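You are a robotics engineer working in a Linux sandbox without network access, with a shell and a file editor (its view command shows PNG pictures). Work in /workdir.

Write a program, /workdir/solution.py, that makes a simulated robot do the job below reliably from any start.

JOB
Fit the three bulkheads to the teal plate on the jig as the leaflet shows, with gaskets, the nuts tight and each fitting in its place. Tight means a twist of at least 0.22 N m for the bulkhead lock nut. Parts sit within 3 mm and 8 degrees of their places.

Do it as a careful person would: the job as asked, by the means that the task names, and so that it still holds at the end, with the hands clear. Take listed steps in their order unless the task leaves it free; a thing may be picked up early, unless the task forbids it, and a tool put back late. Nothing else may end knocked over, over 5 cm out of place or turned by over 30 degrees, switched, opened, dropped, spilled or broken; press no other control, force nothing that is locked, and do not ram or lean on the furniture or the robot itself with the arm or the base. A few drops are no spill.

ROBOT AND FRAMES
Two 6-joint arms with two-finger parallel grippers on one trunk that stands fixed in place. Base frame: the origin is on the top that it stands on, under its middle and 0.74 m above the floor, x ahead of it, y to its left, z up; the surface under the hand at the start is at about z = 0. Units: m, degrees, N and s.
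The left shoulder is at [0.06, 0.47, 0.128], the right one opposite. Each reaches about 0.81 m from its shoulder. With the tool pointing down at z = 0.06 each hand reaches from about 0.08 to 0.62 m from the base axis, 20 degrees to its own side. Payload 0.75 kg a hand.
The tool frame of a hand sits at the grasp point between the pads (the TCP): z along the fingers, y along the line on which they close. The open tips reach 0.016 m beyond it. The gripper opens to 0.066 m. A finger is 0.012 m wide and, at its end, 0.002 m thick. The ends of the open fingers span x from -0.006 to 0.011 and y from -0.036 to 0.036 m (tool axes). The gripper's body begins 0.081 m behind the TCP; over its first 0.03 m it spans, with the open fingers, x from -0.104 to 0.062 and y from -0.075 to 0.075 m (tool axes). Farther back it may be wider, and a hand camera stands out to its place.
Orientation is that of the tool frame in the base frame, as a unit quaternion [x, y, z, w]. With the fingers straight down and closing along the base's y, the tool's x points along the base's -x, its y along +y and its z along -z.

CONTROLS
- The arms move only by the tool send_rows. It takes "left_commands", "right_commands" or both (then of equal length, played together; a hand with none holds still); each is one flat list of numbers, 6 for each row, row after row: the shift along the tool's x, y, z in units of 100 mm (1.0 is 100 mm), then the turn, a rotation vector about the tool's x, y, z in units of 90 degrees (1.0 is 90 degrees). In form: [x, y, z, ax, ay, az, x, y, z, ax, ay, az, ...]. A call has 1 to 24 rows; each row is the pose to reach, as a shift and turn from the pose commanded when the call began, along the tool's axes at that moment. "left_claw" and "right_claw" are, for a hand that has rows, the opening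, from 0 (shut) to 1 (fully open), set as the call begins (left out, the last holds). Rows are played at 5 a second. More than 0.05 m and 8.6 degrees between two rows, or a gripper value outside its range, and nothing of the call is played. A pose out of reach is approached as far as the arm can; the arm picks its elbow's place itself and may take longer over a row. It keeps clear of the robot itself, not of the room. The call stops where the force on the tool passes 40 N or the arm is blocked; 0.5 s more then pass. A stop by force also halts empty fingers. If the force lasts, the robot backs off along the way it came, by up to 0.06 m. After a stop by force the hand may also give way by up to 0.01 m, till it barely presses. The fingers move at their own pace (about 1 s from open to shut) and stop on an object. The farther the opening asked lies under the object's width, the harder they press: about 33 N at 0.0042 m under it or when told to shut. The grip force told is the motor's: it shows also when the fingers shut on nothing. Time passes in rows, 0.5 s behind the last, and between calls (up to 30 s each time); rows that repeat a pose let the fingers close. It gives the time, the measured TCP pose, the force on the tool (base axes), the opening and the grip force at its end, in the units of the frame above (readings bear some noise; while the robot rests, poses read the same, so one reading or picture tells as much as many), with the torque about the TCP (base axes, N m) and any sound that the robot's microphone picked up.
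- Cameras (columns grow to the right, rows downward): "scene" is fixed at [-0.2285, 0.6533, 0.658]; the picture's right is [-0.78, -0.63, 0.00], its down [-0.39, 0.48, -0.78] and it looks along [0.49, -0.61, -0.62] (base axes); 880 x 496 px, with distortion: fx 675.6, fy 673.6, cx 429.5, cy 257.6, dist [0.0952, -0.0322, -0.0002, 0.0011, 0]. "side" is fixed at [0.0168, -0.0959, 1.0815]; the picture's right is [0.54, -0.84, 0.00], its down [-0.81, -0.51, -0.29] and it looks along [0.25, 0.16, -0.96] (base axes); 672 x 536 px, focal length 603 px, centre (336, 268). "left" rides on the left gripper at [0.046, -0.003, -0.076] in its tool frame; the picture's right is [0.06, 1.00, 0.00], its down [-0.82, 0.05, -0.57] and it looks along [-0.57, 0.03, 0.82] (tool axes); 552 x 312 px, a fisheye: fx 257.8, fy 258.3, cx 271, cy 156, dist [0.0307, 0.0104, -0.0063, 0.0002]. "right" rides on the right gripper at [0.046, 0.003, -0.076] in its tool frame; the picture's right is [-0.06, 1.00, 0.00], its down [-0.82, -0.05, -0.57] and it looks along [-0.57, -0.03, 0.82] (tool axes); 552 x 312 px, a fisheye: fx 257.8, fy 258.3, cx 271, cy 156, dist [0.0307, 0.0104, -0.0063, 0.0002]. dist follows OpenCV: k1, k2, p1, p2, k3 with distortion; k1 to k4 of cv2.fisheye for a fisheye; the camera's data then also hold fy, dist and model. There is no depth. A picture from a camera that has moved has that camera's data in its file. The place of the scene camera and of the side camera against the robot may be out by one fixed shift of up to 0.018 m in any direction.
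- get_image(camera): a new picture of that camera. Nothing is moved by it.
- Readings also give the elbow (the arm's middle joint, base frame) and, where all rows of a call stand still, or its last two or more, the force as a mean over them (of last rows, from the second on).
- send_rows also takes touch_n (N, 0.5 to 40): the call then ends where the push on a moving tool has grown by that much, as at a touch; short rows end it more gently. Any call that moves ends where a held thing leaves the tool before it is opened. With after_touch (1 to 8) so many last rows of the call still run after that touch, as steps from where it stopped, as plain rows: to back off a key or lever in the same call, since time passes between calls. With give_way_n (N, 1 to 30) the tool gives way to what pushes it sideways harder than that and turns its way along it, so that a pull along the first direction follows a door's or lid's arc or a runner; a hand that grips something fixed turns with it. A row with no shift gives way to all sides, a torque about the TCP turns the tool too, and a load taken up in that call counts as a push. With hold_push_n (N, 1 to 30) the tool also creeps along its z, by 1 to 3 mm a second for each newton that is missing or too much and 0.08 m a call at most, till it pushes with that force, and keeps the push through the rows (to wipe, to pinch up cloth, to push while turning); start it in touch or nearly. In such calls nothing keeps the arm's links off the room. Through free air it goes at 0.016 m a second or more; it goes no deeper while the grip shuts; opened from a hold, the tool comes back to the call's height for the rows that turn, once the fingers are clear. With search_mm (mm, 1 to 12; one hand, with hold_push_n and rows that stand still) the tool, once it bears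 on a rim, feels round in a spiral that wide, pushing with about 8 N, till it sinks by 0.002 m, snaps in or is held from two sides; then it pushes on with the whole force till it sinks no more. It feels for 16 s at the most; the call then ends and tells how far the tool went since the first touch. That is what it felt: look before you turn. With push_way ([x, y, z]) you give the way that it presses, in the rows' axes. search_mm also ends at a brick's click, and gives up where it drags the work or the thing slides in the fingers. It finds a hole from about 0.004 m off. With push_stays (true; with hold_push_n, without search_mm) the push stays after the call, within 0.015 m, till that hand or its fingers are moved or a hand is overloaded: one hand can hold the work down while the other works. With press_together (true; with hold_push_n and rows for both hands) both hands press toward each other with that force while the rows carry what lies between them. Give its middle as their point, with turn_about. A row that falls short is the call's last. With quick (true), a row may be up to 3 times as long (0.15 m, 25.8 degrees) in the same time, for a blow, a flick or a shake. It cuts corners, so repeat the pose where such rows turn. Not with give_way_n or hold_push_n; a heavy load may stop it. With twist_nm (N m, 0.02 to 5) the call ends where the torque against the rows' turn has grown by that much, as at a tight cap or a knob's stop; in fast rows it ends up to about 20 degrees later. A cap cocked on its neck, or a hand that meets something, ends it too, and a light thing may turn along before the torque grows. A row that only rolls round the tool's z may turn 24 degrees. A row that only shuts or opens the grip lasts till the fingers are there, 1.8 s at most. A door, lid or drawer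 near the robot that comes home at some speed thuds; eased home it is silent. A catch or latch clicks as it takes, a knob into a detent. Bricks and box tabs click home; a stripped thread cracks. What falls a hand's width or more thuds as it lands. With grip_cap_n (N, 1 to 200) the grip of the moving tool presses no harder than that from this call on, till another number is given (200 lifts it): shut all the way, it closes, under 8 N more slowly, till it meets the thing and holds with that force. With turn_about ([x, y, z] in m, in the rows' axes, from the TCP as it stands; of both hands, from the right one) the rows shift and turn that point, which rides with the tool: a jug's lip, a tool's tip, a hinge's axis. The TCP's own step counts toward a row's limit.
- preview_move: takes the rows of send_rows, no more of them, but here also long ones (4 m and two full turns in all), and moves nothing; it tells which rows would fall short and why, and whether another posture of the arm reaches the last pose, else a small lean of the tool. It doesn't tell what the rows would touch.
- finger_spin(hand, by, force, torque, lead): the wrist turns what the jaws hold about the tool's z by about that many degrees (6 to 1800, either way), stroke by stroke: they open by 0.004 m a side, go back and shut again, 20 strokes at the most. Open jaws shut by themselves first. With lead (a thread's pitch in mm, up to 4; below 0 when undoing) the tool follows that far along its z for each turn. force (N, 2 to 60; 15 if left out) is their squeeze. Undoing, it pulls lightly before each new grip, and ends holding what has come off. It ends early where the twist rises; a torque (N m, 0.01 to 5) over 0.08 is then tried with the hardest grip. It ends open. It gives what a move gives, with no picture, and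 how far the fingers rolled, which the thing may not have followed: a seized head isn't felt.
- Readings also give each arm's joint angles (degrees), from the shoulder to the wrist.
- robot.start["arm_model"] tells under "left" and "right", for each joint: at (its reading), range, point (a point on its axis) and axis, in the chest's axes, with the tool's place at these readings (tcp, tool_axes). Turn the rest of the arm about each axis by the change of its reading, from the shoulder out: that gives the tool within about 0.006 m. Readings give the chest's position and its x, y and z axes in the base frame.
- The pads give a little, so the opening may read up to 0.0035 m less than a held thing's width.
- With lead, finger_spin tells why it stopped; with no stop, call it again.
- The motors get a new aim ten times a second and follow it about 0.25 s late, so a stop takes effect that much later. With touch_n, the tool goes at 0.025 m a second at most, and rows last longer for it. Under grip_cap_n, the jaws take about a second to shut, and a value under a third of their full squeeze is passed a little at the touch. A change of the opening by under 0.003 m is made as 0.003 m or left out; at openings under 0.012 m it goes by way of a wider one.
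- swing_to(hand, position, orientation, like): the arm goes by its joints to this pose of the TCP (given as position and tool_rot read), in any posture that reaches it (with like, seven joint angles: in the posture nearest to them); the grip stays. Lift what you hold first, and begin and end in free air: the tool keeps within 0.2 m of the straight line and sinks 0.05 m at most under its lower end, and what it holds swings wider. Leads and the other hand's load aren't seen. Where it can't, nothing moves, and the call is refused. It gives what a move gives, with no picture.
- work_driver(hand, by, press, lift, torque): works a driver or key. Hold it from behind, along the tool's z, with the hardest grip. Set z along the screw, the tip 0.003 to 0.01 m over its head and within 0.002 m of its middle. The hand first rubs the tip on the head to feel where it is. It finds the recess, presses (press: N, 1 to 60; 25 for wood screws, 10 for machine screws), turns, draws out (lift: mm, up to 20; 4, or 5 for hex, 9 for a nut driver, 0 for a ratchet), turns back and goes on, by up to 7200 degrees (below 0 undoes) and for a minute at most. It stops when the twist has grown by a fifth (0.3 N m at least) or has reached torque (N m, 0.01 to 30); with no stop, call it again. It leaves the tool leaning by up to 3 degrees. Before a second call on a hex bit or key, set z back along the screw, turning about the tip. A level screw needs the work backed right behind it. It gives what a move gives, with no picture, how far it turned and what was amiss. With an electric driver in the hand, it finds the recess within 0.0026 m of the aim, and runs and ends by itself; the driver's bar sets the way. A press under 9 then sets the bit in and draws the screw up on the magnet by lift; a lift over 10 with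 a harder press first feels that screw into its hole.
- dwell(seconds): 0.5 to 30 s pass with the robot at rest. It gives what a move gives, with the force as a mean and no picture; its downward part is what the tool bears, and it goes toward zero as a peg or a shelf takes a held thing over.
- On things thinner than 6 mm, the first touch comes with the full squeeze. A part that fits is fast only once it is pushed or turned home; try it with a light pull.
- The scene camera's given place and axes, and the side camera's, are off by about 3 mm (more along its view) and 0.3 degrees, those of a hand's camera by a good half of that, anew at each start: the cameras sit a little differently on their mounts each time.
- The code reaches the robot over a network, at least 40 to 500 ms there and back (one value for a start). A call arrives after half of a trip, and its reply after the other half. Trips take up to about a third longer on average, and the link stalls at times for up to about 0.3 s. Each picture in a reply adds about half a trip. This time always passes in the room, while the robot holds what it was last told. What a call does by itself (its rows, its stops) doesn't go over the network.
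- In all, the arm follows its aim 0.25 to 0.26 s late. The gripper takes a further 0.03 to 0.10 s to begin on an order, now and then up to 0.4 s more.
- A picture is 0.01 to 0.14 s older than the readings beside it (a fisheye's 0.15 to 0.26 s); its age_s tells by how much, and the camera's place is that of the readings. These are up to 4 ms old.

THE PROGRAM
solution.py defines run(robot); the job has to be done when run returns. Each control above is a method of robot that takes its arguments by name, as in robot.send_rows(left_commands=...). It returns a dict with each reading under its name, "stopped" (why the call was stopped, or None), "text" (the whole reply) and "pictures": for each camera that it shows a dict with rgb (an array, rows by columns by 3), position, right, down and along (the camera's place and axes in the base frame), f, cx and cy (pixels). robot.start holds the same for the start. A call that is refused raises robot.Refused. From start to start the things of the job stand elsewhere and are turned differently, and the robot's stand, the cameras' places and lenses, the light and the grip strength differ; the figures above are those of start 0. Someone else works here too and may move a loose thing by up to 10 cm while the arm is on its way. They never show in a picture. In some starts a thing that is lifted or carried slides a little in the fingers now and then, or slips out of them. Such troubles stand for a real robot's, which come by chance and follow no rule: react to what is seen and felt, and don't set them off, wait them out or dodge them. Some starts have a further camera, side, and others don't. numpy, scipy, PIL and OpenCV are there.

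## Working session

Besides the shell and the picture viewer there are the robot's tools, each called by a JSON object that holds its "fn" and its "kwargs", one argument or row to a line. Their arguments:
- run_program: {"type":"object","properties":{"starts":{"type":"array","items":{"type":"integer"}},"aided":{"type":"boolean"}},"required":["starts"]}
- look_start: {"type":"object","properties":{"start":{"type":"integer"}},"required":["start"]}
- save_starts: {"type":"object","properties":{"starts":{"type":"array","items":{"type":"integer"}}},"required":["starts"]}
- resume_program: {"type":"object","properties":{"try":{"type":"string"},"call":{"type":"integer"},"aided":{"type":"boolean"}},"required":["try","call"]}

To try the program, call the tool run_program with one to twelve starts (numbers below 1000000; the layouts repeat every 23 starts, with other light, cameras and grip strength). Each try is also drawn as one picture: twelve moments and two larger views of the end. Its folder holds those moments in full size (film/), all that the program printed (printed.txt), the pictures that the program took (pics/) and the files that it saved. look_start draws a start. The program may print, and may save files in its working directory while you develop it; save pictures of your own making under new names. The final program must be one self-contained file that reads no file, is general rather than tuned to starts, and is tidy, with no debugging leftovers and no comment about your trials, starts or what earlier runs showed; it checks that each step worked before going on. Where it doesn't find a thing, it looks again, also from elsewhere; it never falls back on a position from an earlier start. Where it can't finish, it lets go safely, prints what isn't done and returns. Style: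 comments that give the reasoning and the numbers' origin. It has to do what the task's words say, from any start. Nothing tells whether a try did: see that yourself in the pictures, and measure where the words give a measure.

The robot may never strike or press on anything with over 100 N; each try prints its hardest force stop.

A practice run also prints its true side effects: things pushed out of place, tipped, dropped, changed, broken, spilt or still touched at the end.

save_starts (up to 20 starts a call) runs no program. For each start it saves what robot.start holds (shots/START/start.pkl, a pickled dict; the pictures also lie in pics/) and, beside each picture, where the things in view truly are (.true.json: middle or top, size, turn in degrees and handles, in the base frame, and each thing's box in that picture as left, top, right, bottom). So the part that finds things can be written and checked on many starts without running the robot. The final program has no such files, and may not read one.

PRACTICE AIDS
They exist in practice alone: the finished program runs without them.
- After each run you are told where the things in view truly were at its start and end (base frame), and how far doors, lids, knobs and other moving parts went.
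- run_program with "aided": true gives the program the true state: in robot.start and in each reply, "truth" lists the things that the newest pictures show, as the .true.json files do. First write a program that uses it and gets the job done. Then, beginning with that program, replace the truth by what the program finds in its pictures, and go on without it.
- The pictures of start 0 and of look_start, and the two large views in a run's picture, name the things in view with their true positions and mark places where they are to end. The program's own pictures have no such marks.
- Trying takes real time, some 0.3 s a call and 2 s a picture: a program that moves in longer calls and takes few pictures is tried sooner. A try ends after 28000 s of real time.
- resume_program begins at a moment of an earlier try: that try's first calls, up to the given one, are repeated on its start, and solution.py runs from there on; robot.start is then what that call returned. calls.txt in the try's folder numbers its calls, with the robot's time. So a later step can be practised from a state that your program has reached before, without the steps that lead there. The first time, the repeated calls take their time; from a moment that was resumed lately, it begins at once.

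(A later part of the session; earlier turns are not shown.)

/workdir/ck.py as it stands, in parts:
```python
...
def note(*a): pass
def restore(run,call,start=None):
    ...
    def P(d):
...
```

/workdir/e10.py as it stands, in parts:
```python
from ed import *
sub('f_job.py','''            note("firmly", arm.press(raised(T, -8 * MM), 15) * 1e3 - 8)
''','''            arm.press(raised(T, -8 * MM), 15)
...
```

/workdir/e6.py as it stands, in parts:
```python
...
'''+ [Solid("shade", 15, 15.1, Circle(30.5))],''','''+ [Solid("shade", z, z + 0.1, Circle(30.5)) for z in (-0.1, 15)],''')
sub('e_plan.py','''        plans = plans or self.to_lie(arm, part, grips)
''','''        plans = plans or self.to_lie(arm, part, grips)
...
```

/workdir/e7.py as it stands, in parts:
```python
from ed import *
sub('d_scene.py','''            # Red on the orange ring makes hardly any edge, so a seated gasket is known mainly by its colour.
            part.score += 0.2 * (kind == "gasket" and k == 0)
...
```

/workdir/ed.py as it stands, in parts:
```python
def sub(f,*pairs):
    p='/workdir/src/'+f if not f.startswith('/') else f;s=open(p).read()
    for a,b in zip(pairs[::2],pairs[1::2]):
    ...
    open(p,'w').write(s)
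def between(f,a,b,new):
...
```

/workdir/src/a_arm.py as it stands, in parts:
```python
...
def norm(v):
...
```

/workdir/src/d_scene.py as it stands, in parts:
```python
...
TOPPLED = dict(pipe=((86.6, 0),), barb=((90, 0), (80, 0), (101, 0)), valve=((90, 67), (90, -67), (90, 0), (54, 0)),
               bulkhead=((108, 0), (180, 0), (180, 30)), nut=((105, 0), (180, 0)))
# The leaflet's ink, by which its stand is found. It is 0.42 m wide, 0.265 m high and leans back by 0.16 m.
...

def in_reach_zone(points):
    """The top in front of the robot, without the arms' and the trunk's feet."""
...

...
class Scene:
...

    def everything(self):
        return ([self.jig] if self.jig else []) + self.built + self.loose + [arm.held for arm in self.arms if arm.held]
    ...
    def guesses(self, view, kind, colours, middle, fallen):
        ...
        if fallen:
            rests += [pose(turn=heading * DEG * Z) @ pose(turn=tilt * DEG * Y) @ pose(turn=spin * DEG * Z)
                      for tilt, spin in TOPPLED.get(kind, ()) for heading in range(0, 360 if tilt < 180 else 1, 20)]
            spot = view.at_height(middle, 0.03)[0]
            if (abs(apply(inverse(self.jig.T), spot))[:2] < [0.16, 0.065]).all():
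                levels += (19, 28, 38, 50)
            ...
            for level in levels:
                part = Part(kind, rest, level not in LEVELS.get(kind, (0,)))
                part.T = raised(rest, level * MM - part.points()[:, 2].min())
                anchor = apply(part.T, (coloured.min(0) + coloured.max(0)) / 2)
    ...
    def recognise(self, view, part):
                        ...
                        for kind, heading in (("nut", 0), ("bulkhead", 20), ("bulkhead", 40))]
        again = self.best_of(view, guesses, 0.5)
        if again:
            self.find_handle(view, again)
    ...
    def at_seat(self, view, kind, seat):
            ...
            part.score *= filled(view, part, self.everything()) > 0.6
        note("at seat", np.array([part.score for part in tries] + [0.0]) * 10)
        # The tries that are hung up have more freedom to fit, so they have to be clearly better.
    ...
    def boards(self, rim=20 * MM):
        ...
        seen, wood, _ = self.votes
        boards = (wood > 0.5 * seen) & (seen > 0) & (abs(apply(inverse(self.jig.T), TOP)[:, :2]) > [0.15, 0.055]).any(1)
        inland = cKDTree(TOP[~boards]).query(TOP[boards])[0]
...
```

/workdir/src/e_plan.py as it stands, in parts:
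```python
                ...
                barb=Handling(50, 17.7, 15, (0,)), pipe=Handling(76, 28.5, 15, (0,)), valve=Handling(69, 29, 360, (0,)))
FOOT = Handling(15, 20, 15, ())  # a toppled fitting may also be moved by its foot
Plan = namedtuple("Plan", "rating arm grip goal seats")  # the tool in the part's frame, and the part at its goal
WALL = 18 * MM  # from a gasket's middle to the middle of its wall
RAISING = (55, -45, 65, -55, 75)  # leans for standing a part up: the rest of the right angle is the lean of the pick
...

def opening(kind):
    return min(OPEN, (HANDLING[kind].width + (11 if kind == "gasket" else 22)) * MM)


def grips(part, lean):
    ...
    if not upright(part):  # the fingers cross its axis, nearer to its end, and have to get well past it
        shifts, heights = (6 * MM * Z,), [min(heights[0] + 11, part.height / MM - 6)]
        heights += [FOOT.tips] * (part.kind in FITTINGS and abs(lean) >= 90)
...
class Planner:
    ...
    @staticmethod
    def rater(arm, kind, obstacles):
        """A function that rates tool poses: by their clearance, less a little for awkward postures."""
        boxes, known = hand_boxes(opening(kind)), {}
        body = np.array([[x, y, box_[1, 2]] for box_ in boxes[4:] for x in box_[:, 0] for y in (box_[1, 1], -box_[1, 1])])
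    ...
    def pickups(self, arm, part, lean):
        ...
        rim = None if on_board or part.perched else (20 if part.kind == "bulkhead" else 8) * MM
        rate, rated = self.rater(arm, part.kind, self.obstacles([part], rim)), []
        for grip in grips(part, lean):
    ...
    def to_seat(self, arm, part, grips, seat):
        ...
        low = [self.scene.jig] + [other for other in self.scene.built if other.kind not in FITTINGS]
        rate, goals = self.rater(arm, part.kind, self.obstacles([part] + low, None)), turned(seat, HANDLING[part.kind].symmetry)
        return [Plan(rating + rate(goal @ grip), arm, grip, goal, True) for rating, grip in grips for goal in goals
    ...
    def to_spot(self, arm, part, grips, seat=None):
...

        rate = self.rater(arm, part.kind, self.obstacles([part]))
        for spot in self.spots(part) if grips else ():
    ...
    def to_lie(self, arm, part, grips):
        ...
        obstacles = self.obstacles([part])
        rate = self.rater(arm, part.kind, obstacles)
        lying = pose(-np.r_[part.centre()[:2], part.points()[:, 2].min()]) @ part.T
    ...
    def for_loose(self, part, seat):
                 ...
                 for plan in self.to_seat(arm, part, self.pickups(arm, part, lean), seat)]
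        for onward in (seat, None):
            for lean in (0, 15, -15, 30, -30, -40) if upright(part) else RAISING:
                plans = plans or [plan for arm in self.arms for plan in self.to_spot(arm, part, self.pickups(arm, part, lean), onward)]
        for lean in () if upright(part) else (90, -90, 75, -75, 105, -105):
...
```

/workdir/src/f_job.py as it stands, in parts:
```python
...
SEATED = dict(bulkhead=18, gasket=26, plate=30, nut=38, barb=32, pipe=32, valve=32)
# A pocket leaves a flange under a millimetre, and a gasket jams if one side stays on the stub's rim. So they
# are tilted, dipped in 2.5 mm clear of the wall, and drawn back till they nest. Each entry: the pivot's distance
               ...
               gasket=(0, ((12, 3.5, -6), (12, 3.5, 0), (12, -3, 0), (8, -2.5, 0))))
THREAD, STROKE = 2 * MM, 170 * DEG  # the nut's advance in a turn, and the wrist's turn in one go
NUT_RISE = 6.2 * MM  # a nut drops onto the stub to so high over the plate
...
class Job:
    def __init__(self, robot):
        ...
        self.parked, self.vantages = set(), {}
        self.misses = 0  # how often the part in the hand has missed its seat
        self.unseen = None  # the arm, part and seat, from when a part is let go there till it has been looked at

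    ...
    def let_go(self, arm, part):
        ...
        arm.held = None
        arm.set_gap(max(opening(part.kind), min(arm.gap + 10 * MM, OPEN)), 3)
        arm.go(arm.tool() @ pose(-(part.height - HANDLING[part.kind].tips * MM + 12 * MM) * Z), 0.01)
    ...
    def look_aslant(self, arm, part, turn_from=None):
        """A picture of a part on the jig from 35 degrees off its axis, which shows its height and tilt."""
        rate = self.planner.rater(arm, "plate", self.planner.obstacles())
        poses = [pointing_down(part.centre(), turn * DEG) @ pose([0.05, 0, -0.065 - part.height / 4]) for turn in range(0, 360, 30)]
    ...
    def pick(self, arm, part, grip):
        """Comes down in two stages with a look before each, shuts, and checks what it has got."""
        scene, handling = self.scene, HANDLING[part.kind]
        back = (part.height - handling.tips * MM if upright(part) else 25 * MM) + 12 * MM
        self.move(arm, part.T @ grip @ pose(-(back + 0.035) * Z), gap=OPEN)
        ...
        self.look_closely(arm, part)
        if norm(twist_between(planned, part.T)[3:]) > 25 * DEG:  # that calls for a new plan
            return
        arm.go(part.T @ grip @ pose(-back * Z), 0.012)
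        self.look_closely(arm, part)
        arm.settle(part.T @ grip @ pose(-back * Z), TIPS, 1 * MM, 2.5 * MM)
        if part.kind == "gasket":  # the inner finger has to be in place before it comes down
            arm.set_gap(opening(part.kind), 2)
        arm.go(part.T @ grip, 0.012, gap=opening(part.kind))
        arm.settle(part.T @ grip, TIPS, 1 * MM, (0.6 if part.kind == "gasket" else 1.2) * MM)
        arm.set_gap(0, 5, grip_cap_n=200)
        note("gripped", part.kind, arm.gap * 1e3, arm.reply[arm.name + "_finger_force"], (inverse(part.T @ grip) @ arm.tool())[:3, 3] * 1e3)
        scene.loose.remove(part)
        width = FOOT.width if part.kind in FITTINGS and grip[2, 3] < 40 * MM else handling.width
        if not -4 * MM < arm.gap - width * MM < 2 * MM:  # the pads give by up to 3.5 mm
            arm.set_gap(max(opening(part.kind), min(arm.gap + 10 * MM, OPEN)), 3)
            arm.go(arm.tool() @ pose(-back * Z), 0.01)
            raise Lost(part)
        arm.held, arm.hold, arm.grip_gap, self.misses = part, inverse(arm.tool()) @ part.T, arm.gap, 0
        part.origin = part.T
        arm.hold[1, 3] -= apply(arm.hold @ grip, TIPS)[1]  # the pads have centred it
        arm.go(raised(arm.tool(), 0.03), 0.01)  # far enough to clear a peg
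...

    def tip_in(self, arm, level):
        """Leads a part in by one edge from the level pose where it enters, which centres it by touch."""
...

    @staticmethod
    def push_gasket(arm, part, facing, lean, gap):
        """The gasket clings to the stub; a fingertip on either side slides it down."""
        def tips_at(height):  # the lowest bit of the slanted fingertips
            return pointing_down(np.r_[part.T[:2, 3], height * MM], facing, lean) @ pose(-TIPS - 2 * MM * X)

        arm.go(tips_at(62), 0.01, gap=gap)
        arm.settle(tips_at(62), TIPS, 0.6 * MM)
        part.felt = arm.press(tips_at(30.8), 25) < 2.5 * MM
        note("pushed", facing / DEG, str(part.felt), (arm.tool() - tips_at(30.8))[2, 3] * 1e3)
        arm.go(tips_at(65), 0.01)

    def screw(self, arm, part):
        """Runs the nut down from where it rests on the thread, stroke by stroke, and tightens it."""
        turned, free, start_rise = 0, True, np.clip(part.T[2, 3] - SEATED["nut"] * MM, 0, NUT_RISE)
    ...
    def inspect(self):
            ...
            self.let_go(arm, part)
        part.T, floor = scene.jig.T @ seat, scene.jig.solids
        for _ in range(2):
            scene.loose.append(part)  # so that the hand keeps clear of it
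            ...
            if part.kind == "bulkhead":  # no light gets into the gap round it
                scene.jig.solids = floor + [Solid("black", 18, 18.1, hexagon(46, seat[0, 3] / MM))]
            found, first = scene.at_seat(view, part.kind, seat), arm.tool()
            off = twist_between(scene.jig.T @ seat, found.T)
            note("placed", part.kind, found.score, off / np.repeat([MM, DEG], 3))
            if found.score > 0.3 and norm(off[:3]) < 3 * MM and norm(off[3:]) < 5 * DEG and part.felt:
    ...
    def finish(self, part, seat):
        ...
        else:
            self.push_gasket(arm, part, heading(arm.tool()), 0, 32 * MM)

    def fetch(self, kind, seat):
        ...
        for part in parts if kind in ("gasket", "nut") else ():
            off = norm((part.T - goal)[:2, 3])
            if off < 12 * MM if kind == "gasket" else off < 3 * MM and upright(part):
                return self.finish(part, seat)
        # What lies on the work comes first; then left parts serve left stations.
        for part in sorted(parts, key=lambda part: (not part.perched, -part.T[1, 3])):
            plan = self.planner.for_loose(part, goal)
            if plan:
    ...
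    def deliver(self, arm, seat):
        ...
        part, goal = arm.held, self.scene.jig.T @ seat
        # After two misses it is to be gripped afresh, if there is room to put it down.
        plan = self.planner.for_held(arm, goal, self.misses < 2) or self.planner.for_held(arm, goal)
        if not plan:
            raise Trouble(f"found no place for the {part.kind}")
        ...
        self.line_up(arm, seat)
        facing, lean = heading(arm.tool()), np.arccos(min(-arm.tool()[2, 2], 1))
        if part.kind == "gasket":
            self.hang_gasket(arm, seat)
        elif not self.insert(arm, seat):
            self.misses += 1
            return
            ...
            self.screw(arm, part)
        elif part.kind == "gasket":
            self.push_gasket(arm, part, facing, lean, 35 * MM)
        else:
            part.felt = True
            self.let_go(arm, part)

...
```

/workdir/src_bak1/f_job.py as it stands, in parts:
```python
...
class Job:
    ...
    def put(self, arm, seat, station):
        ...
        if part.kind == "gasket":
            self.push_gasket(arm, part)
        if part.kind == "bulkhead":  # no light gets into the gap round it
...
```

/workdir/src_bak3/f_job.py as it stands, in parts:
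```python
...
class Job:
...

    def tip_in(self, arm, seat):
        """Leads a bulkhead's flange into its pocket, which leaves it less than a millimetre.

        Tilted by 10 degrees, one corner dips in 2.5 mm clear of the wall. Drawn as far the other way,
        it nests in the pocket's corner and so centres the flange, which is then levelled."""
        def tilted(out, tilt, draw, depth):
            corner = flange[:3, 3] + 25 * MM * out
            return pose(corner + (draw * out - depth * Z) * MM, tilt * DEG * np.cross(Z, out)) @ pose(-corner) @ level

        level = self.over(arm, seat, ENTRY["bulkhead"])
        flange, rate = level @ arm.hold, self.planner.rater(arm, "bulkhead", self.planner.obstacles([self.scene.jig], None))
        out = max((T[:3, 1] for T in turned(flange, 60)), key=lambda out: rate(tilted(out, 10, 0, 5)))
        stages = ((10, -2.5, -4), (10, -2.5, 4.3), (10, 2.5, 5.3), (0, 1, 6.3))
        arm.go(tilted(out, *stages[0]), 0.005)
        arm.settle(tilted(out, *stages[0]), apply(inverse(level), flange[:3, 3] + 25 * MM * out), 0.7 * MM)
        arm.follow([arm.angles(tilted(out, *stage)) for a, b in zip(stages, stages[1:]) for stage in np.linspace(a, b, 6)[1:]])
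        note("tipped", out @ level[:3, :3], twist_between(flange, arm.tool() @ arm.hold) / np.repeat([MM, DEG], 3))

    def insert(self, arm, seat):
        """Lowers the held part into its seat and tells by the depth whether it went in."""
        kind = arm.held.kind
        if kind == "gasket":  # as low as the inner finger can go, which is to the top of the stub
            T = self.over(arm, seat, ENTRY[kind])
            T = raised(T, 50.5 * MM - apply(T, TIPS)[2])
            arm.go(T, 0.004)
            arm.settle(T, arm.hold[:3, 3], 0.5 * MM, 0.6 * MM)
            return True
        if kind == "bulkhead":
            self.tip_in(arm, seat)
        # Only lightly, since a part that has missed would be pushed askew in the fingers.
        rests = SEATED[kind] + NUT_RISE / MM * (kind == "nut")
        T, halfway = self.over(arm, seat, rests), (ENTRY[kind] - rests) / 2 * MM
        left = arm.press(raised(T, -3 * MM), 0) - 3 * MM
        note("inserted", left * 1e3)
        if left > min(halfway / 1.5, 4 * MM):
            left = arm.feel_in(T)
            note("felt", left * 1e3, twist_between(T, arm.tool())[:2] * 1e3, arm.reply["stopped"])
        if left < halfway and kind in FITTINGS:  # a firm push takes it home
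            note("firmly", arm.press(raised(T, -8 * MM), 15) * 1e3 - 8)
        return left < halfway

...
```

```bash
cd /workdir && cat > e11.py <<'EOF'
from ed import *
sub('d_scene.py','''bulkhead=((108, 0), (180, 0), (180, 30)), nut=((105, 0), (180, 0)))''','''bulkhead=((108, 0), (180, 0), (180, 30)), nut=((105, 0), (180, 0)),
               gasket=((20, 0), (45, 0), (70, 0)))  # a gasket may lean on anything''',
'''def in_reach_zone(points):''','''def toppled(kind):
    """The other ways to rest, at every heading."""
    return [pose(turn=heading * DEG * Z) @ pose(turn=tilt * DEG * Y) @ pose(turn=spin * DEG * Z)
            for tilt, spin in TOPPLED.get(kind, ()) for heading in range(0, 360 if tilt < 180 else 1, 20)]


def in_reach_zone(points):''',
'''            rests += [pose(turn=heading * DEG * Z) @ pose(turn=tilt * DEG * Y) @ pose(turn=spin * DEG * Z)
                      for tilt, spin in TOPPLED.get(kind, ()) for heading in range(0, 360 if tilt < 180 else 1, 20)]
''','''            rests += toppled(kind)
''',
'''        again = self.best_of(view, guesses, 0.5)
''','''        elif part.kind == "gasket" and (part.perched or not upright(part)):
            guesses += [Part("gasket", pose(part.T[:3, 3]) @ rest, True) for rest in toppled("gasket")]
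        again = self.best_of(view, guesses, 0.5)
''',
'''        note("at seat", ''','''        if kind == "gasket":  # or it hangs askew on the stub's rim
            tries += self.recognise(view, Part(kind, raised(self.jig.T @ seat, 18 * MM), True))
        note("at seat", ''')
between('f_job.py','# A pocket leaves a flange under','THREAD, STROKE','')
between('f_job.py','    def tip_in(self','    @staticmethod\n    def push_gasket','''    def tip_in(self, arm, seat):
        """Leads a bulkhead's flange into its pocket, which leaves it less than a millimetre.

        Tilted by 10 degrees, one corner dips in 2.5 mm clear of the wall. Drawn as far the other way,
        it nests in the pocket's corner and so centres the flange, which is then levelled."""
        def tilted(out, tilt, draw, depth):
            corner = flange[:3, 3] + 25 * MM * out
            return pose(corner + (draw * out - depth * Z) * MM, tilt * DEG * np.cross(Z, out)) @ pose(-corner) @ level

        level = self.over(arm, seat, ENTRY["bulkhead"])
        flange, rate = level @ arm.hold, self.planner.rater(arm, "bulkhead", self.planner.obstacles([self.scene.jig], None))
        out = max((T[:3, 1] for T in turned(flange, 60)), key=lambda out: rate(tilted(out, 10, 0, 5)))
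        stages = ((10, -2.5, -4), (10, -2.5, 4.3), (10, 2.5, 5.3), (0, 1, 6.3))
        arm.go(tilted(out, *stages[0]), 0.005)
        arm.settle(tilted(out, *stages[0]), arm.hold[:3, 3], 0.7 * MM, 0.8 * MM)
        arm.follow([arm.angles(tilted(out, *stage)) for a, b in zip(stages, stages[1:]) for stage in np.linspace(a, b, 6)[1:]])
        note("tipped", out @ level[:3, :3], twist_between(flange, arm.tool() @ arm.hold) / np.repeat([MM, DEG], 3))

    def insert(self, arm, seat):
        """Lowers the held part into its seat and tells by the depth whether it went in."""
        kind = arm.held.kind
        if kind == "gasket":  # as low as the inner finger can go, which is to the top of the stub
            T = self.over(arm, seat, ENTRY[kind])
            T = raised(T, 50.5 * MM - apply(T, TIPS)[2])
            arm.go(T, 0.004)
            arm.settle(T, arm.hold[:3, 3], 0.5 * MM, 0.6 * MM)
            return True
        if kind == "bulkhead":
            self.tip_in(arm, seat)
        # Only lightly, since a part that has missed would be pushed askew in the fingers.
        T = self.over(arm, seat, SEATED[kind] + (NUT_RISE / MM - 1.5) * (kind == "nut"))
        left = arm.press(raised(T, -3 * MM), 0) - 3 * MM
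        note("inserted", left * 1e3)
        # What is halfway in needs no search, which would only wrench the bulkheads about.
        slack = (2 if kind in ("bulkhead", "nut") else 10) * MM
        if left > slack:
            left = arm.feel_in(T)
            note("felt", left * 1e3, twist_between(T, arm.tool())[:2] * 1e3, str(arm.reply["stopped"])[30:70])
        if left > slack or norm((arm.tool() - T)[:2, 3]) > 5 * MM:  # still on the rim, or slid off outside it
            return False
        if kind in FITTINGS:  # a firm push takes it home
            arm.press(raised(T, -8 * MM), 15)
            note("firmly", (arm.tool() - T)[2, 3] * 1e3)
        return True

''')
between('f_job.py','    @staticmethod\n    def push_gasket','    def screw(','''    @staticmethod
    def push_gasket(arm, part):
        """The gasket clings to the stub; a fingertip on either side slides it down."""
        def tips_at(height):  # the lowest bit of the slanted fingertips
            return pointing_down(np.r_[part.T[:2, 3], height * MM], facing) @ pose(-TIPS - 2 * MM * X)

        facing = heading(arm.tool())
        arm.go(tips_at(62), 0.01, gap=33 * MM)
        arm.settle(tips_at(62), TIPS, 0.6 * MM)
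        part.felt = arm.press(tips_at(30.8), 25) < 2.5 * MM
        note("pushed", facing / DEG, str(part.felt), (arm.tool() - tips_at(30.8))[2, 3] * 1e3)
        arm.go(tips_at(65), 0.01)

''')
sub('f_job.py','self.push_gasket(arm, part, heading(arm.tool()), 0, 32 * MM)','self.push_gasket(arm, part)',
'''        facing, lean = heading(arm.tool()), np.arccos(min(-arm.tool()[2, 2], 1))
        if part.kind == "gasket":
            self.hang_gasket(arm, seat)
        elif not self.insert(arm, seat):
''','''        if not self.insert(arm, seat):
''','''        elif part.kind == "gasket":
            self.push_gasket(arm, part, facing, lean, 35 * MM)
        else:
            part.felt = True
''','''        else:
            part.felt = part.kind != "gasket"  # that only hangs on the stub, and is looked at before it is pushed
''',
'''            if off < 12 * MM if kind == "gasket" else off < 3 * MM and upright(part):
''','''            if off < 8 * MM if kind == "gasket" else off < 3 * MM and upright(part):
''')
EOF
python e11.py; cat > t41.py <<'EOF'
# hung gaskets in the inspection pictures: at_seat against the truth
from show import *
from ck import *
for d in sorted(glob.glob('runs/031*')+glob.glob('runs/033*')+glob.glob('runs/034*')+glob.glob('runs/036*')):
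    idx=[];kind=None
    for l in open(d+'/notes.txt'):
        w=l.split()
        if len(w)>3 and w[2]=='==': kind,k=w[3],int(w[4])
        if len(w)>3 and w[2]=='at' and kind=='gasket': idx.append((int(w[1][1:]),k))
    if not idx or not glob.glob(d+'/log.pkl'): continue
    start,log,views=load('/workdir/'+d);n=0
    for i,k in idx:
        v,parts=view_of(start,log,views[i]);jig=[p for p in parts if p.kind=='jig'][0];seat=pose([STATIONS[k]*MM,0,.026]);S=jig.T@seat
        t=[t for t in v.truth or [] if t['name']=='bulkhead gasket' and norm(np.array(t['centre'][:2])-S[:2,3])<.03]
        if not t or abs(t[0]['centre'][2]-.028)<.003 or n>=5: continue
        n+=1;sc=Scene.__new__(Scene);sc.arms=[v.arm,v.arm];sc.jig=jig;sc.loose=[];sc.built=[p for p in parts if p.kind=='bulkhead' and norm(p.T[:2,3]-jig.T[:2,3])<.1];sc.doubt=np.eye(60)*1e-9
        f=sc.at_seat(v,'gasket',seat);e=(f.centre()-t[0]['centre'])*1e3
        print(d[5:],i,'true tilt',t[0].get('tilt'),'off %.0f'%(norm(np.array(t[0]['centre'][:2])-S[:2,3])*1e3),'| %.2f tilt %.0f off %.0f dir %.0f'%(f.score,np.arccos(f.T[2,2])/DEG,norm((f.T-S)[:2,3])*1e3,np.arctan2(f.T[1,2],f.T[0,2])/DEG),e.round(0))
EOF
sed -i '/from ck import/d' t41.py; time python t41.py
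```

```text
Traceback (most recent call last):
  File "/workdir/t41.py", line 16, in <module>
    f=sc.at_seat(v,'gasket',seat);e=(f.centre()-t[0]['centre'])*1e3
  File "<string>", line 1165, in at_seat
NameError: name 'note' is not defined. Did you mean: 'None'?

real	0m1.112s
user	0m0.888s
sys	0m0.179s
```

```bash
cd /workdir && sed -i 's/^from show import \*/from show import *\nimport show;show.note=lambda *a:None/' t41.py; time python t41.py
```

```text
031_start1 85 true tilt 56 off 8 | 0.00 tilt 0 off 0 dir -17 [  5.  -6. -18.]
031_start1 86 true tilt 56 off 8 | 0.60 tilt 59 off 7 dir 89 [5. 3. 2.]
031_start12 59 true tilt 0 off 5 | 0.63 tilt 1 off 1 dir -131 [-1. -5.  1.]
031_start12 60 true tilt 0 off 5 | 0.88 tilt 0 off 1 dir 24 [-1. -4. -0.]
031_start14 58 true tilt 25 off 1 | 0.90 tilt 25 off 1 dir -135 [1. 2. 2.]
031_start14 59 true tilt 25 off 1 | 0.84 tilt 25 off 1 dir -135 [-0.  2.  2.]
031_start17 54 true tilt 2 off 11 | 0.76 tilt 1 off 2 dir 146 [10.  2. -1.]
031_start17 55 true tilt 2 off 10 | 0.92 tilt 1 off 1 dir -156 [10.  1. -1.]
031_start20 43 true tilt 1 off 3 | 0.69 tilt 2 off 2 dir 123 [-2. -0. -0.]
031_start20 44 true tilt 1 off 4 | 0.89 tilt 1 off 2 dir 124 [-4. -0.  2.]
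031_start22 71 true tilt 37 off 7 | 0.86 tilt 37 off 2 dir 145 [-1. -4.  1.]
031_start22 72 true tilt 37 off 7 | 0.80 tilt 29 off 4 dir 152 [-3. -4.  3.]
031_start22 74 true tilt 36 off 6 | 0.67 tilt 0 off 2 dir -22 [  2.  -7. -11.]
031_start22 75 true tilt 36 off 6 | 0.84 tilt 36 off 2 dir 150 [-2. -6.  1.]
031_start8 56 true tilt 30 off 2 | 0.88 tilt 30 off 0 dir 113 [1. 1. 2.]
031_start8 57 true tilt 30 off 2 | 0.78 tilt 30 off 1 dir 114 [0. 2. 2.]
031_start8 59 true tilt 58 off 22 | 0.00 tilt 0 off 1 dir 97 [-12. -18.  -8.]
031_start8 60 true tilt 58 off 22 | 0.00 tilt 0 off 0 dir -169 [-11. -19. -10.]
031_start8 332 true tilt 42 off 8 | 0.78 tilt 42 off 5 dir -31 [0. 3. 0.]
033_start10 7 true tilt 31 off 8 | 0.74 tilt 31 off 1 dir 82 [-1. -6.  2.]
033_start10 8 true tilt 31 off 8 | 0.78 tilt 30 off 2 dir 83 [-0. -5.  1.]
034_start10 15 true tilt 26 off 7 | 0.75 tilt 27 off 1 dir 73 [-1. -7.  1.]
034_start10 16 true tilt 26 off 7 | 0.70 tilt 25 off 1 dir 74 [-1. -5. -0.]
036_start0 42 true tilt 18 off 2 | 0.84 tilt 17 off 1 dir -75 [2. 1. 1.]
036_start0 43 true tilt 18 off 2 | 0.94 tilt 17 off 1 dir -76 [ 1.  0. -1.]
036_start0 58 true tilt 72 off 29 | 0.00 tilt 0 off 1 dir 43 [-21.  17. -13.]
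036_start0 59 true tilt 72 off 29 | 0.00 tilt 0 off 3 dir -32 [-23.  20.  -9.]
036_start18 42 true tilt 64 off 14 | 0.49 tilt 54 off 12 dir 34 [ 2. -4. -1.]
036_start18 43 true tilt 64 off 14 | 0.80 tilt 63 off 12 dir 35 [ 2. -4.  1.]
036_start18 77 true tilt 89 off 21 | 0.00 tilt 0 off 1 dir -137 [-17. -12. -11.]
036_start18 78 true tilt 89 off 21 | 0.00 tilt 0 off 3 dir 27 [-19. -15.  -8.]
036_start18 204 true tilt 112 off 27 | 0.62 tilt 0 off 4 dir -16 [-26. -17.  -6.]
036_start3 57 true tilt 10 off 3 | 0.56 tilt 9 off 1 dir 168 [4. 0. 0.]
036_start3 58 true tilt 10 off 3 | 0.61 tilt 10 off 2 dir -176 [ 5. -2.  3.]
036_start8 52 true tilt 27 off 1 | 0.88 tilt 27 off 1 dir 104 [-0.  0.  2.]
036_start8 53 true tilt 27 off 1 | 0.87 tilt 27 off 1 dir 105 [-1.  1.  1.]
036_start8 61 true tilt 22 off 2 | 0.84 tilt 22 off 0 dir 146 [1. 1. 1.]
036_start8 62 true tilt 22 off 2 | 0.49 tilt 0 off 3 dir -68 [ 4.  2. -9.]
036_start8 64 true tilt 22 off 2 | 0.85 tilt 21 off 1 dir 145 [-0.  0.  1.]
real	0m19.328s
user	0m18.725s
sys	0m0.384s
```

```bash
cd /workdir && cat > e12.py <<'EOF'
from ed import *
sub('d_scene.py','''                part = Part(kind, rest, level not in LEVELS.get(kind, (0,)))
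''','''                part = Part(kind, rest, level not in LEVELS.get(kind, (0,)) or kind == "gasket" and rest[2, 2] < 0.99)
''')
sub('e_plan.py','''FOOT = Handling(15, 20, 15, ())  # a toppled fitting may also be moved by its foot
''','''FOOT = Handling(15, 20, 15, ())  # a toppled fitting may also be moved by its foot
ACROSS = Handling(2, 44, 15, ())  # and a gasket that leans steeply, by its outside
''',
'''def opening(kind):
    return min(OPEN, (HANDLING[kind].width + (11 if kind == "gasket" else 22)) * MM)
''','''def handling_of(part):
    return ACROSS if part.kind == "gasket" and not upright(part) else HANDLING[part.kind]


def opening(handling):
    """11 mm to spare on either side, or half of that where a finger goes inside a gasket."""
    return min(OPEN, (handling.width + (11 if handling is HANDLING["gasket"] else 22)) * MM)
''',
'''[min(heights[0] + 11, part.height / MM - 6)]''','''[max(min(heights[0] + 11, part.height / MM - 6), ACROSS.tips)]''',
'''    def rater(arm, kind, obstacles):''','''    def rater(arm, part, obstacles):''',
'''hand_boxes(opening(kind)), {}''','''hand_boxes(opening(handling_of(part))), {}''',
'''self.rater(arm, part.kind, self.obstacles([part], rim))''','''self.rater(arm, part, self.obstacles([part], rim))''',
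'''self.rater(arm, part.kind, self.obstacles([part] + low, None))''','''self.rater(arm, part, self.obstacles([part] + low, None))''',
'''self.rater(arm, part.kind, self.obstacles([part]))''','''self.rater(arm, part, self.obstacles([part]))''',
'''self.rater(arm, part.kind, obstacles)''','''self.rater(arm, part, obstacles)''')
sub('e_plan.py','def rater(arm, part, obstacles):','def rater(arm, gap, obstacles):','hand_boxes(opening(handling_of(part))), {}','hand_boxes(gap), {}')
s=open('src/e_plan.py').read().replace('self.rater(arm, part, ','self.rater(arm, opening(part), ')
s=s.replace('''def opening(handling):
    """11 mm to spare on either side, or half of that where a finger goes inside a gasket."""
''','''def opening(part):
    """11 mm to spare on either side, or half of that where a finger goes inside a gasket."""
    handling = handling_of(part)
''');open('src/e_plan.py','w').write(s)
s=open('src/f_job.py').read().replace('opening(part.kind)','opening(part)').replace('rater(arm, "plate", ','rater(arm, OPEN, ').replace('rater(arm, "bulkhead", ','rater(arm, opening(arm.held), ');open('src/f_job.py','w').write(s)
sub('f_job.py','''        scene, handling = self.scene, HANDLING[part.kind]
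''','''        scene, handling = self.scene, handling_of(part)
        by_wall = handling is HANDLING["gasket"]
''','''        if norm(twist_between(planned, part.T)[3:]) > 25 * DEG:  # that calls for a new plan
            return
        arm.go(part.T @ grip @ pose(-back * Z), 0.012)
        self.look_closely(arm, part)
''','''        if as_planned():
            arm.go(part.T @ grip @ pose(-back * Z), 0.012)
            self.look_closely(arm, part)
        if not as_planned():
            return
''','''        scene, handling = self.scene, handling_of(part)
''','''        def as_planned():
            return norm(twist_between(planned, part.T)[3:]) < 25 * DEG and handling_of(part) is handling

        scene, handling = self.scene, handling_of(part)
''',
'''        if part.kind == "gasket":  # the inner finger''','''        if by_wall:  # the inner finger''',
'''(0.6 if part.kind == "gasket" else 1.2)''','''(0.6 if by_wall else 1.2)''',
'''        arm.set_gap(0, 5, grip_cap_n=200)
''','''        arm.set_gap(0, 10 if handling is ACROSS else 5, grip_cap_n=5 if handling is ACROSS else 200)
''',
'''        if not -4 * MM < arm.gap - width * MM < 2 * MM:  # the pads give by up to 3.5 mm
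''','''        if not -(25 if handling is ACROSS else 4) < arm.gap / MM - width < 2:  # the pads give by up to 3.5 mm, rubber more
''',
'''        arm.held, arm.hold, arm.grip_gap, self.misses = part, inverse(arm.tool()) @ part.T, arm.gap, 0
        part.origin = part.T
''','''        arm.held, arm.hold, arm.grip_gap, part.origin = part, inverse(arm.tool()) @ part.T, arm.gap, part.T
        self.chances = 0 if handling is ACROSS else 2
''',
'''        self.misses = 0  # how often the part in the hand has missed its seat
''','''        self.chances = 0  # how often the held part may still miss its seat before it is gripped afresh
''',
'''        # After two misses it is to be gripped afresh, if there is room to put it down.
        plan = self.planner.for_held(arm, goal, self.misses < 2) or self.planner.for_held(arm, goal)
''','''        plan = self.planner.for_held(arm, goal, self.chances > 0) or self.planner.for_held(arm, goal)
''','self.misses += 1','self.chances -= 1',
'''            off = norm((part.T - goal)[:2, 3])
            if off < 8 * MM if kind == "gasket" else off < 3 * MM and upright(part):
''','''            off, tilt = (8, 40) if kind == "gasket" else (3, 25)  # beyond that it only leans on the stub
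            if norm((part.T - goal)[:2, 3]) < off * MM and part.T[2, 2] > np.cos(tilt * DEG):
''',
'''        part.T, floor = scene.jig.T @ seat, scene.jig.solids
''','''        part.T, floor, sightings = scene.jig.T @ seat, scene.jig.solids, []
''','''            scene.jig.solids = floor
        self.unseen = None
''','''            scene.jig.solids = floor
            sightings.append(found)
        self.unseen, found = None, max(sightings, key=Part.worth)
''')
EOF
python e12.py; grep -n "opening(\|misses" src/[a-f]_*.py | cut -c1-140; cat > src/x19.py <<'EOF'
# go on from the middle of a gasket's step, the gasket dropped
def body(job):
    S=job.scene;kind,k=DEV['label']
    for a in job.arms: a.read(job.robot.start);a.held=None;a.aim=a.q.copy();a.aim_known=False
    job.parked={a for a in job.arms if abs(a.tool()[1,3])>.45}
    S.loose.remove(max((p for p in S.loose if p.kind=='gasket'),key=lambda p:p.T[1,3]))
    job.look_for(['gasket'],apply(S.jig.T,[STATIONS[k]*MM,0,.05]))
    job.fit_part(kind,k);note('TRUE',tr(DEV['views'][-1],'gasket'))
def run(robot): dev_run(robot,body)
EOF
python mk.py x19 036_start18 137
```

```text
src/a_arm.py:271:        """Lets the robot feel round for the hole that the held part just misses. Returns the height left to T."""
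src/e_plan.py:56:def opening(part):
src/e_plan.py:122:        rate, rated = self.rater(arm, opening(part), self.obstacles([part], rim)), []
src/e_plan.py:139:        rate, goals = self.rater(arm, opening(part), self.obstacles([part] + low, None)), turned(seat, HANDLING[part.kind]
src/e_plan.py:164:        rate = self.rater(arm, opening(part), self.obstacles([part]))
src/e_plan.py:177:        rate = self.rater(arm, opening(part), obstacles)
src/f_job.py:48:        arm.set_gap(max(opening(part), min(arm.gap + 10 * MM, OPEN)), 3)
src/f_job.py:162:            arm.set_gap(opening(part), 2)
src/f_job.py:163:        arm.go(part.T @ grip, 0.012, gap=opening(part))
src/f_job.py:170:            arm.set_gap(max(opening(part), min(arm.gap + 10 * MM, OPEN)), 3)
src/f_job.py:251:        flange, rate = level @ arm.hold, self.planner.rater(arm, opening(arm.held), self.planner.obstacles([self.scene.jig]
runs/036_start18 ('gasket', 0)
```

{"fn": "resume_program", "kwargs": {
  "try": "036_start18",
  "call": 153,
  "aided": true
}}

```text
start 18: the program ran to its end; ended at 1573 s after 456 calls; force stops 0; side effects: bh gasket is still touched; picture: runs/037_start18/film.png
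truly, at the start (base frame, m): bulkhead plate middle [0.263, 0.288, 0.024], turned -94.0 degrees; small bulkhead middle [0.176, 0.264, 0.016], turned 73.0 degrees; bulkhead gasket middle [0.391, 0.007, 0.019], turned -115.0 degrees; small bulkhead middle [0.058, 0.085, 0.016], turned -164.0 degrees; bulkhead gasket middle [0.362, -0.056, 0.019], turned -115.0 degrees; small bulkhead middle [0.386, 0.263, 0.016], turned -180.0 degrees; bulkhead gasket middle [0.332, -0.12, 0.019], turned -115.0 degrees; drain valve middle [0.349, -0.508, 0.044], turned -90.0 degrees; overflow pipe middle [0.067, -0.086, 0.048], turned 145.0 degrees; return barb middle [0.002, -0.18, 0.037], turned -44.0 degrees; bulkhead lock nut middle [0.379, -0.436, 0.008], turned -119.0 degrees; bulkhead lock nut middle [0.184, -0.326, 0.008], turned 77.0 degrees; bulkhead lock nut middle [0.2, -0.453, 0.008], turned 92.0 degrees; gasket board middle [0.362, -0.056, 0.009], turned -115.0 degrees; fitting board middle [0.275, -0.33, 0.014], turned -90.0 degrees; bulkhead leaflet middle [0.558, -0.107, 0.133], turned -89.0 degrees
truly, at the end (base frame, m): bulkhead plate middle [0.263, 0.288, 0.024], turned -94.0 degrees; small bulkhead middle [0.208, 0.034, 0.034], turned 91.0 degrees; bulkhead gasket middle [0.223, 0.047, 0.041], turned -53.0 degrees; small bulkhead middle [0.208, -0.134, 0.034], turned -90.0 degrees; bulkhead gasket middle [0.205, 0.033, 0.05], turned -146.0 degrees; small bulkhead middle [0.208, -0.05, 0.034], turned 150.0 degrees; bulkhead gasket middle [0.315, 0.045, 0.034], turned -62.0 degrees; drain valve middle [0.349, -0.508, 0.044], turned -90.0 degrees; overflow pipe middle [0.067, -0.086, 0.048], turned 145.0 degrees; return barb middle [0.002, -0.18, 0.037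], turned -44.0 degrees; bulkhead lock nut middle [0.379, -0.436, 0.008], turned -119.0 degrees; bulkhead lock nut middle [0.184, -0.326, 0.008], turned 77.0 degrees; bulkhead lock nut middle [0.2, -0.453, 0.008], turned 92.0 degrees; gasket board middle [0.358, -0.054, 0.009], turned -115.0 degrees; plate rest middle [0.263, 0.288, 0.01], turned -94.0 degrees; bulkhead leaflet middle [0.558, -0.107, 0.133], turned -89.0 degrees
dev_run
    try: body(job)
         ~~~~^^^^^
  File "solution.py", line 1969, in body
    job.fit_part(kind,k);note('TRUE',tr(DEV['views'][-1],'gasket'))
    ~~~~~~~~~~~~^^^^^^^^
  File "solution.py", line 1933, in fit_part
    checkpoint(self,a);note('==',*a);return _fit_part(self,*a)
                                            ~~~~~~~~~^^^^^^^^^
  File "solution.py", line 1856, in fit_part
    raise Trouble(f"the {kind} could not be fitted")
<run_path>.Trouble: the gasket could not be fitted
```

```bash
cd /workdir; grep -v " press \|calibrated\|line up" $(ls -d runs/*/ | tail -1)/notes.txt | cut -c1-150 | head -50
```

```text
#142 p1 seen [] 10
#142 p1 == gasket 0
#142 p1 take gasket right True 0.89 [0.364 -0.063 0.017] h65/l30 [0.210 0.030 0.026] h45/l30
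#148 p2 closely ('gasket', np.float64(0.78)) [-3.4 1.2 0.0]
#150 p3 closely ('gasket', np.float64(0.84)) [0.194 -0.121 -0.037]
#166 p3 gripped gasket 5.10 33.10 [-2.0 -0.8 -1.8]
#168 p4 hold 0.12 0.66 [3.4 -0.3 0.7 -0.2 0.7 0.0]
#193 p7 at seat [0.0 4.9 4.7 3.2 2.9 6.5 0.0]
#193 p7 placed gasket 0.65 [-2.1 -0.7 22.5 40.9 -13.0 23.7]
#196 p8 at seat [0.0 0.0 0.0 0.0 0.0 7.8 0.0]
#196 p8 placed gasket 0.78 [-2.2 -0.5 22.4 31.2 -27.5 -20.8]
#196 p8 take gasket right False 1.76 [0.334 -0.126 0.017] h65/l0 [0.315 0.045 0.000] h150/l0
#199 p9 closely ('gasket', np.float64(0.75)) [-5.6 4.9 0.1]
#201 p10 closely ('gasket', np.float64(0.7)) [0.013 0.294 0.003]
#205 p10 gripped gasket 6.80 32.70 [-0.2 0.3 -0.5]
#207 p11 hold 0.33 0.85 [0.5 -0.2 -0.2 0.1 -0.8 0.0]
#207 p11 to spot [0.315 0.045 0.000] h150/l1
#214 p12 set down 7.65
#216 p12 take gasket left False 1.96 [0.315 0.045 0.000] h-30/l0 [0.315 0.045 0.000] h-30/l0
#222 p13 closely ('gasket', np.float64(0.97)) [-1.0 -1.0 0.1]
#224 p14 closely ('gasket', np.float64(0.92)) [-0.356 0.194 0.112]
#227 p14 gripped gasket 6.50 32.70 [-0.4 -0.6 0.4]
#229 p15 hold 0.45 0.92 [0.4 0.0 0.6 0.3 -0.1 0.0]
#229 p15 to spot [0.315 0.045 0.000] h-30/l0
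#236 p16 set down -0.51
#238 p16 take gasket left False 1.96 [0.315 0.045 0.000] h-30/l0 [0.315 0.045 0.000] h-30/l0
#241 p17 closely ('gasket', np.float64(0.98)) [2.8 -0.4 0.0]
#243 p18 closely ('gasket', np.float64(0.93)) [-0.483 0.123 0.103]
#249 p18 gripped gasket 6.50 33.10 [-0.151 -0.357 0.071]
#251 p19 hold 0.37 0.93 [0.5 0.1 0.3 0.2 -0.5 0.0]
#251 p19 to spot [0.315 0.045 0.000] h-30/l1
#258 p20 set down -0.53
#260 p20 take gasket left False 1.96 [0.315 0.045 0.000] h-30/l0 [0.315 0.045 0.000] h-30/l0
#263 p21 closely ('gasket', np.float64(0.97)) [2.3 -1.7 0.0]
#265 p22 closely ('gasket', np.float64(0.91)) [-0.290 0.268 0.044]
#269 p22 gripped gasket 6.50 32.50 [0.2 0.4 1.0]
#271 p23 hold 0.21 0.94 [0.9 -0.0 0.6 0.0 -0.5 0.0]
#271 p23 to spot [0.315 0.045 0.000] h-30/l1
#278 p24 set down -0.57
#280 p24 take gasket left False 1.96 [0.315 0.045 0.000] h-30/l0 [0.315 0.045 0.000] h-30/l0
#283 p25 closely ('gasket', np.float64(0.97)) [2.6 -1.0 0.0]
#285 p26 closely ('gasket', np.float64(0.92)) [-0.554 0.093 0.013]
#288 p26 gripped gasket 6.50 32.90 [0.4 -0.4 -0.2]
#290 p27 hold 0.18 0.93 [1.0 0.0 -0.0 0.2 -0.3 0.0]
#290 p27 to spot [0.315 0.045 0.000] h-30/l0
#298 p28 set down -0.86
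#300 p28 take gasket left False 1.96 [0.315 0.045 0.000] h-30/l0 [0.315 0.045 0.000] h-30/l0
#303 p29 closely ('gasket', np.float64(0.97)) [1.3 -1.1 -0.1]
#305 p30 closely ('gasket', np.float64(0.93)) [-0.508 -0.048 0.053]
#308 p30 gripped gasket 6.50 33.10 [0.189 0.074 0.135]
```

```bash
cd /workdir && cat ck.py; ls runs/037_start18 | tr '\n' ' '; cat > t42.py <<'EOF'
from ck import *
job=restore('037_start18',142);S=job.scene;P=job.planner
for p in S.loose:
    if p.kind=='gasket': print(p.T[:3,3].round(3),'tilt',np.arccos(p.T[2,2])/DEG,p.T[:3,2].round(2),p.perched,round(p.score,2))
p=max((p for p in S.loose if p.kind=='gasket'),key=lambda p:p.T[2,3])
for arm in job.arms:
    for lean in RAISING+(30,45,-30,15,0):
        k=P.pickups(arm,p,lean);print(arm.name,lean,len(k),len(P.to_spot(arm,p,k)) if k else '')
EOF
python t42.py
```

```text
from dev import *
exec(source())
def note(*a): pass
def restore(run,call,start=None):
    run=glob.glob(f'runs/{run}*')[0];st=pickle.load(open(f'{run}/ck{call}.pkl','rb'))
    s=pickle.load(open('shots/1/start.pkl','rb'));job=Job(types.SimpleNamespace(start=s))
    def P(d):
        if d: p=Part(d['kind'],d['T']);vars(p).update(d);return p
    for a,d in zip(job.arms,st['arms']):
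        for k,v in d.items():
            if k not in('held','parked'): setattr(a,k,v)
        a.held=P(d['held'])
    S=job.scene;S.jig=P(st['jig']);S.loose=[P(d) for d in st['loose']];S.built=[P(d) for d in st['built']]
    S.leaflet,S.votes,S.doubt,job.planner.ridge=st['leaflet'],st['votes'].astype(float),st['doubt'],st['ridge']
    return job
calls.txt ck142.pkl ck593.pkl film film.png log.pkl notes.txt pics printed.txt solution.py [ 0.36 -0.06  0.02] tilt 0.06719164338012623 [ 0. -0.  1.] False 0.75
[ 0.33 -0.13  0.02] tilt 0.04288406216876698 [-0.  0.  1.] False 0.71
[0.22 0.05 0.06] tilt 46.7796893444739 [0.51 0.52 0.68] True 0.85
left 55 2 0
left -45 2 0
left 65 2 0
left -55 2 0
left 75 2 0
left 30 2 3
left 45 2 0
left -30 2 2
left 15 2 20
left 0 4 42
right 55 2 0
right -45 2 0
right 65 2 0
right -55 2 0
right 75 2 0
right 30 0 
right 45 1 0
right -30 0 
right 15 0 
right 0 0 
```

```bash
cd /workdir && cat > e13.py <<'EOF'
from ed import *
sub('e_plan.py','''        for onward in (seat, None):
            for lean in (0, 15, -15, 30, -30, -40) if upright(part) else RAISING:
''','''        leans = (0, 15, -15, 30, -30, -40) if upright(part) else handling_of(part).leans if part.kind == "gasket" else RAISING
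        for onward in (seat, None):
            for lean in leans:
''','ACROSS = Handling(2, 44, 15, ())','ACROSS = Handling(2, 44, 15, (30, -30, 15, -15, 0, -40))')
sub('d_scene.py','''    def everything(self):''','''    def over_jig(self, points, margin):
        return (abs(apply(inverse(self.jig.T), points)[..., :2]) < np.array([140, 45]) * MM + margin).all(-1)

    def everything(self):''',
'''(abs(apply(inverse(self.jig.T), spot))[:2] < [0.16, 0.065]).all()''','''self.over_jig(spot, 20 * MM)''',
'''(abs(apply(inverse(self.jig.T), TOP)[:, :2]) > [0.15, 0.055]).any(1)''','''~self.over_jig(TOP, 10 * MM)''')
sub('f_job.py','''        # What lies on the work comes first; then left parts serve left stations.
        for part in sorted(parts, key=lambda part: (not part.perched, -part.T[1, 3])):
''','''        # What lies on the work has to go first; else left parts serve left stations.
        for part in [part for part in parts if scene.over_jig(part.centre(), 0)] or sorted(parts, key=lambda part: -part.T[1, 3]):
''')
EOF
python e13.py; cat >> src/x19.py <<'EOF'
_fetch=Job.fetch;N=[0]
def fetch(self,*a):
    N[0]+=1
    if N[0]>7: raise KeyError
    return _fetch(self,*a)
Job.fetch=fetch
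EOF
python mk.py x19 036_start18 137
```

```text
runs/036_start18 ('gasket', 0)
```

{"fn": "resume_program", "kwargs": {
  "try": "036_start18",
  "call": 153,
  "aided": true
}}

```text
start 18: the program ran to its end; ended at 360 s after 27 calls; force stops 0; side effects: none; picture: runs/038_start18/film.png
truly, at the start (base frame, m): bulkhead plate middle [0.263, 0.288, 0.024], turned -94.0 degrees; small bulkhead middle [0.176, 0.264, 0.016], turned 73.0 degrees; bulkhead gasket middle [0.391, 0.007, 0.019], turned -115.0 degrees; small bulkhead middle [0.058, 0.085, 0.016], turned -164.0 degrees; bulkhead gasket middle [0.362, -0.056, 0.019], turned -115.0 degrees; small bulkhead middle [0.386, 0.263, 0.016], turned -180.0 degrees; bulkhead gasket middle [0.332, -0.12, 0.019], turned -115.0 degrees; drain valve middle [0.349, -0.508, 0.044], turned -90.0 degrees; overflow pipe middle [0.067, -0.086, 0.048], turned 145.0 degrees; return barb middle [0.002, -0.18, 0.037], turned -44.0 degrees; bulkhead lock nut middle [0.379, -0.436, 0.008], turned -119.0 degrees; bulkhead lock nut middle [0.184, -0.326, 0.008], turned 77.0 degrees; bulkhead lock nut middle [0.2, -0.453, 0.008], turned 92.0 degrees; gasket board middle [0.362, -0.056, 0.009], turned -115.0 degrees; fitting board middle [0.275, -0.33, 0.014], turned -90.0 degrees; bulkhead leaflet middle [0.558, -0.107, 0.133], turned -89.0 degrees
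truly, at the end (base frame, m): bulkhead plate middle [0.263, 0.288, 0.024], turned -94.0 degrees; small bulkhead middle [0.208, 0.035, 0.034], turned 90.0 degrees; bulkhead gasket middle [0.209, 0.036, 0.028], turned -84.0 degrees; small bulkhead middle [0.208, -0.134, 0.034], turned -90.0 degrees; bulkhead gasket middle [0.362, -0.056, 0.019], turned -115.0 degrees; small bulkhead middle [0.208, -0.05, 0.034], turned 150.0 degrees; bulkhead gasket middle [0.332, -0.12, 0.019], turned -115.0 degrees; drain valve middle [0.349, -0.508, 0.044], turned -90.0 degrees; overflow pipe middle [0.067, -0.086, 0.048], turned 145.0 degrees; return barb middle [0.002, -0.18, 0.037], turned -44.0 degrees; bulkhead lock nut middle [0.379, -0.436, 0.008], turned -119.0 degrees; bulkhead lock nut middle [0.184, -0.326, 0.008], turned 77.0 degrees; bulkhead lock nut middle [0.2, -0.453, 0.008], turned 92.0 degrees; gasket board middle [0.362, -0.056, 0.009], turned -115.0 degrees; plate rest middle [0.263, 0.288, 0.01], turned -94.0 degrees; fitting board middle [0.275, -0.33, 0.014], turned -90.0 degrees
```

```bash
cd /workdir; grep -v " press \|calibrated\|line up" $(ls -d runs/*/ | tail -1)/notes.txt | cut -c1-150 | head -40
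```

```text
#142 p1 seen [] 10
#142 p1 == gasket 0
#142 p1 take gasket left False 1.06 [0.211 0.033 0.051] h69/l14 [0.315 0.045 0.000] h-105/l30
#146 p2 closely ('gasket', np.float64(0.78)) [-1.8 -2.3 -4.3]
#161 p3 pushed -34.62 True -1.20
#164 p4 at seat [7.1 5.1 5.1 0.0 0.0 0.0]
#164 p4 placed gasket 0.71 [-0.3 0.8 2.8 -1.3 -0.5 0.0]
#164 p4 TRUE gasket [0.209, 0.036, 0.028] tilt 0 yaw -84.0
```

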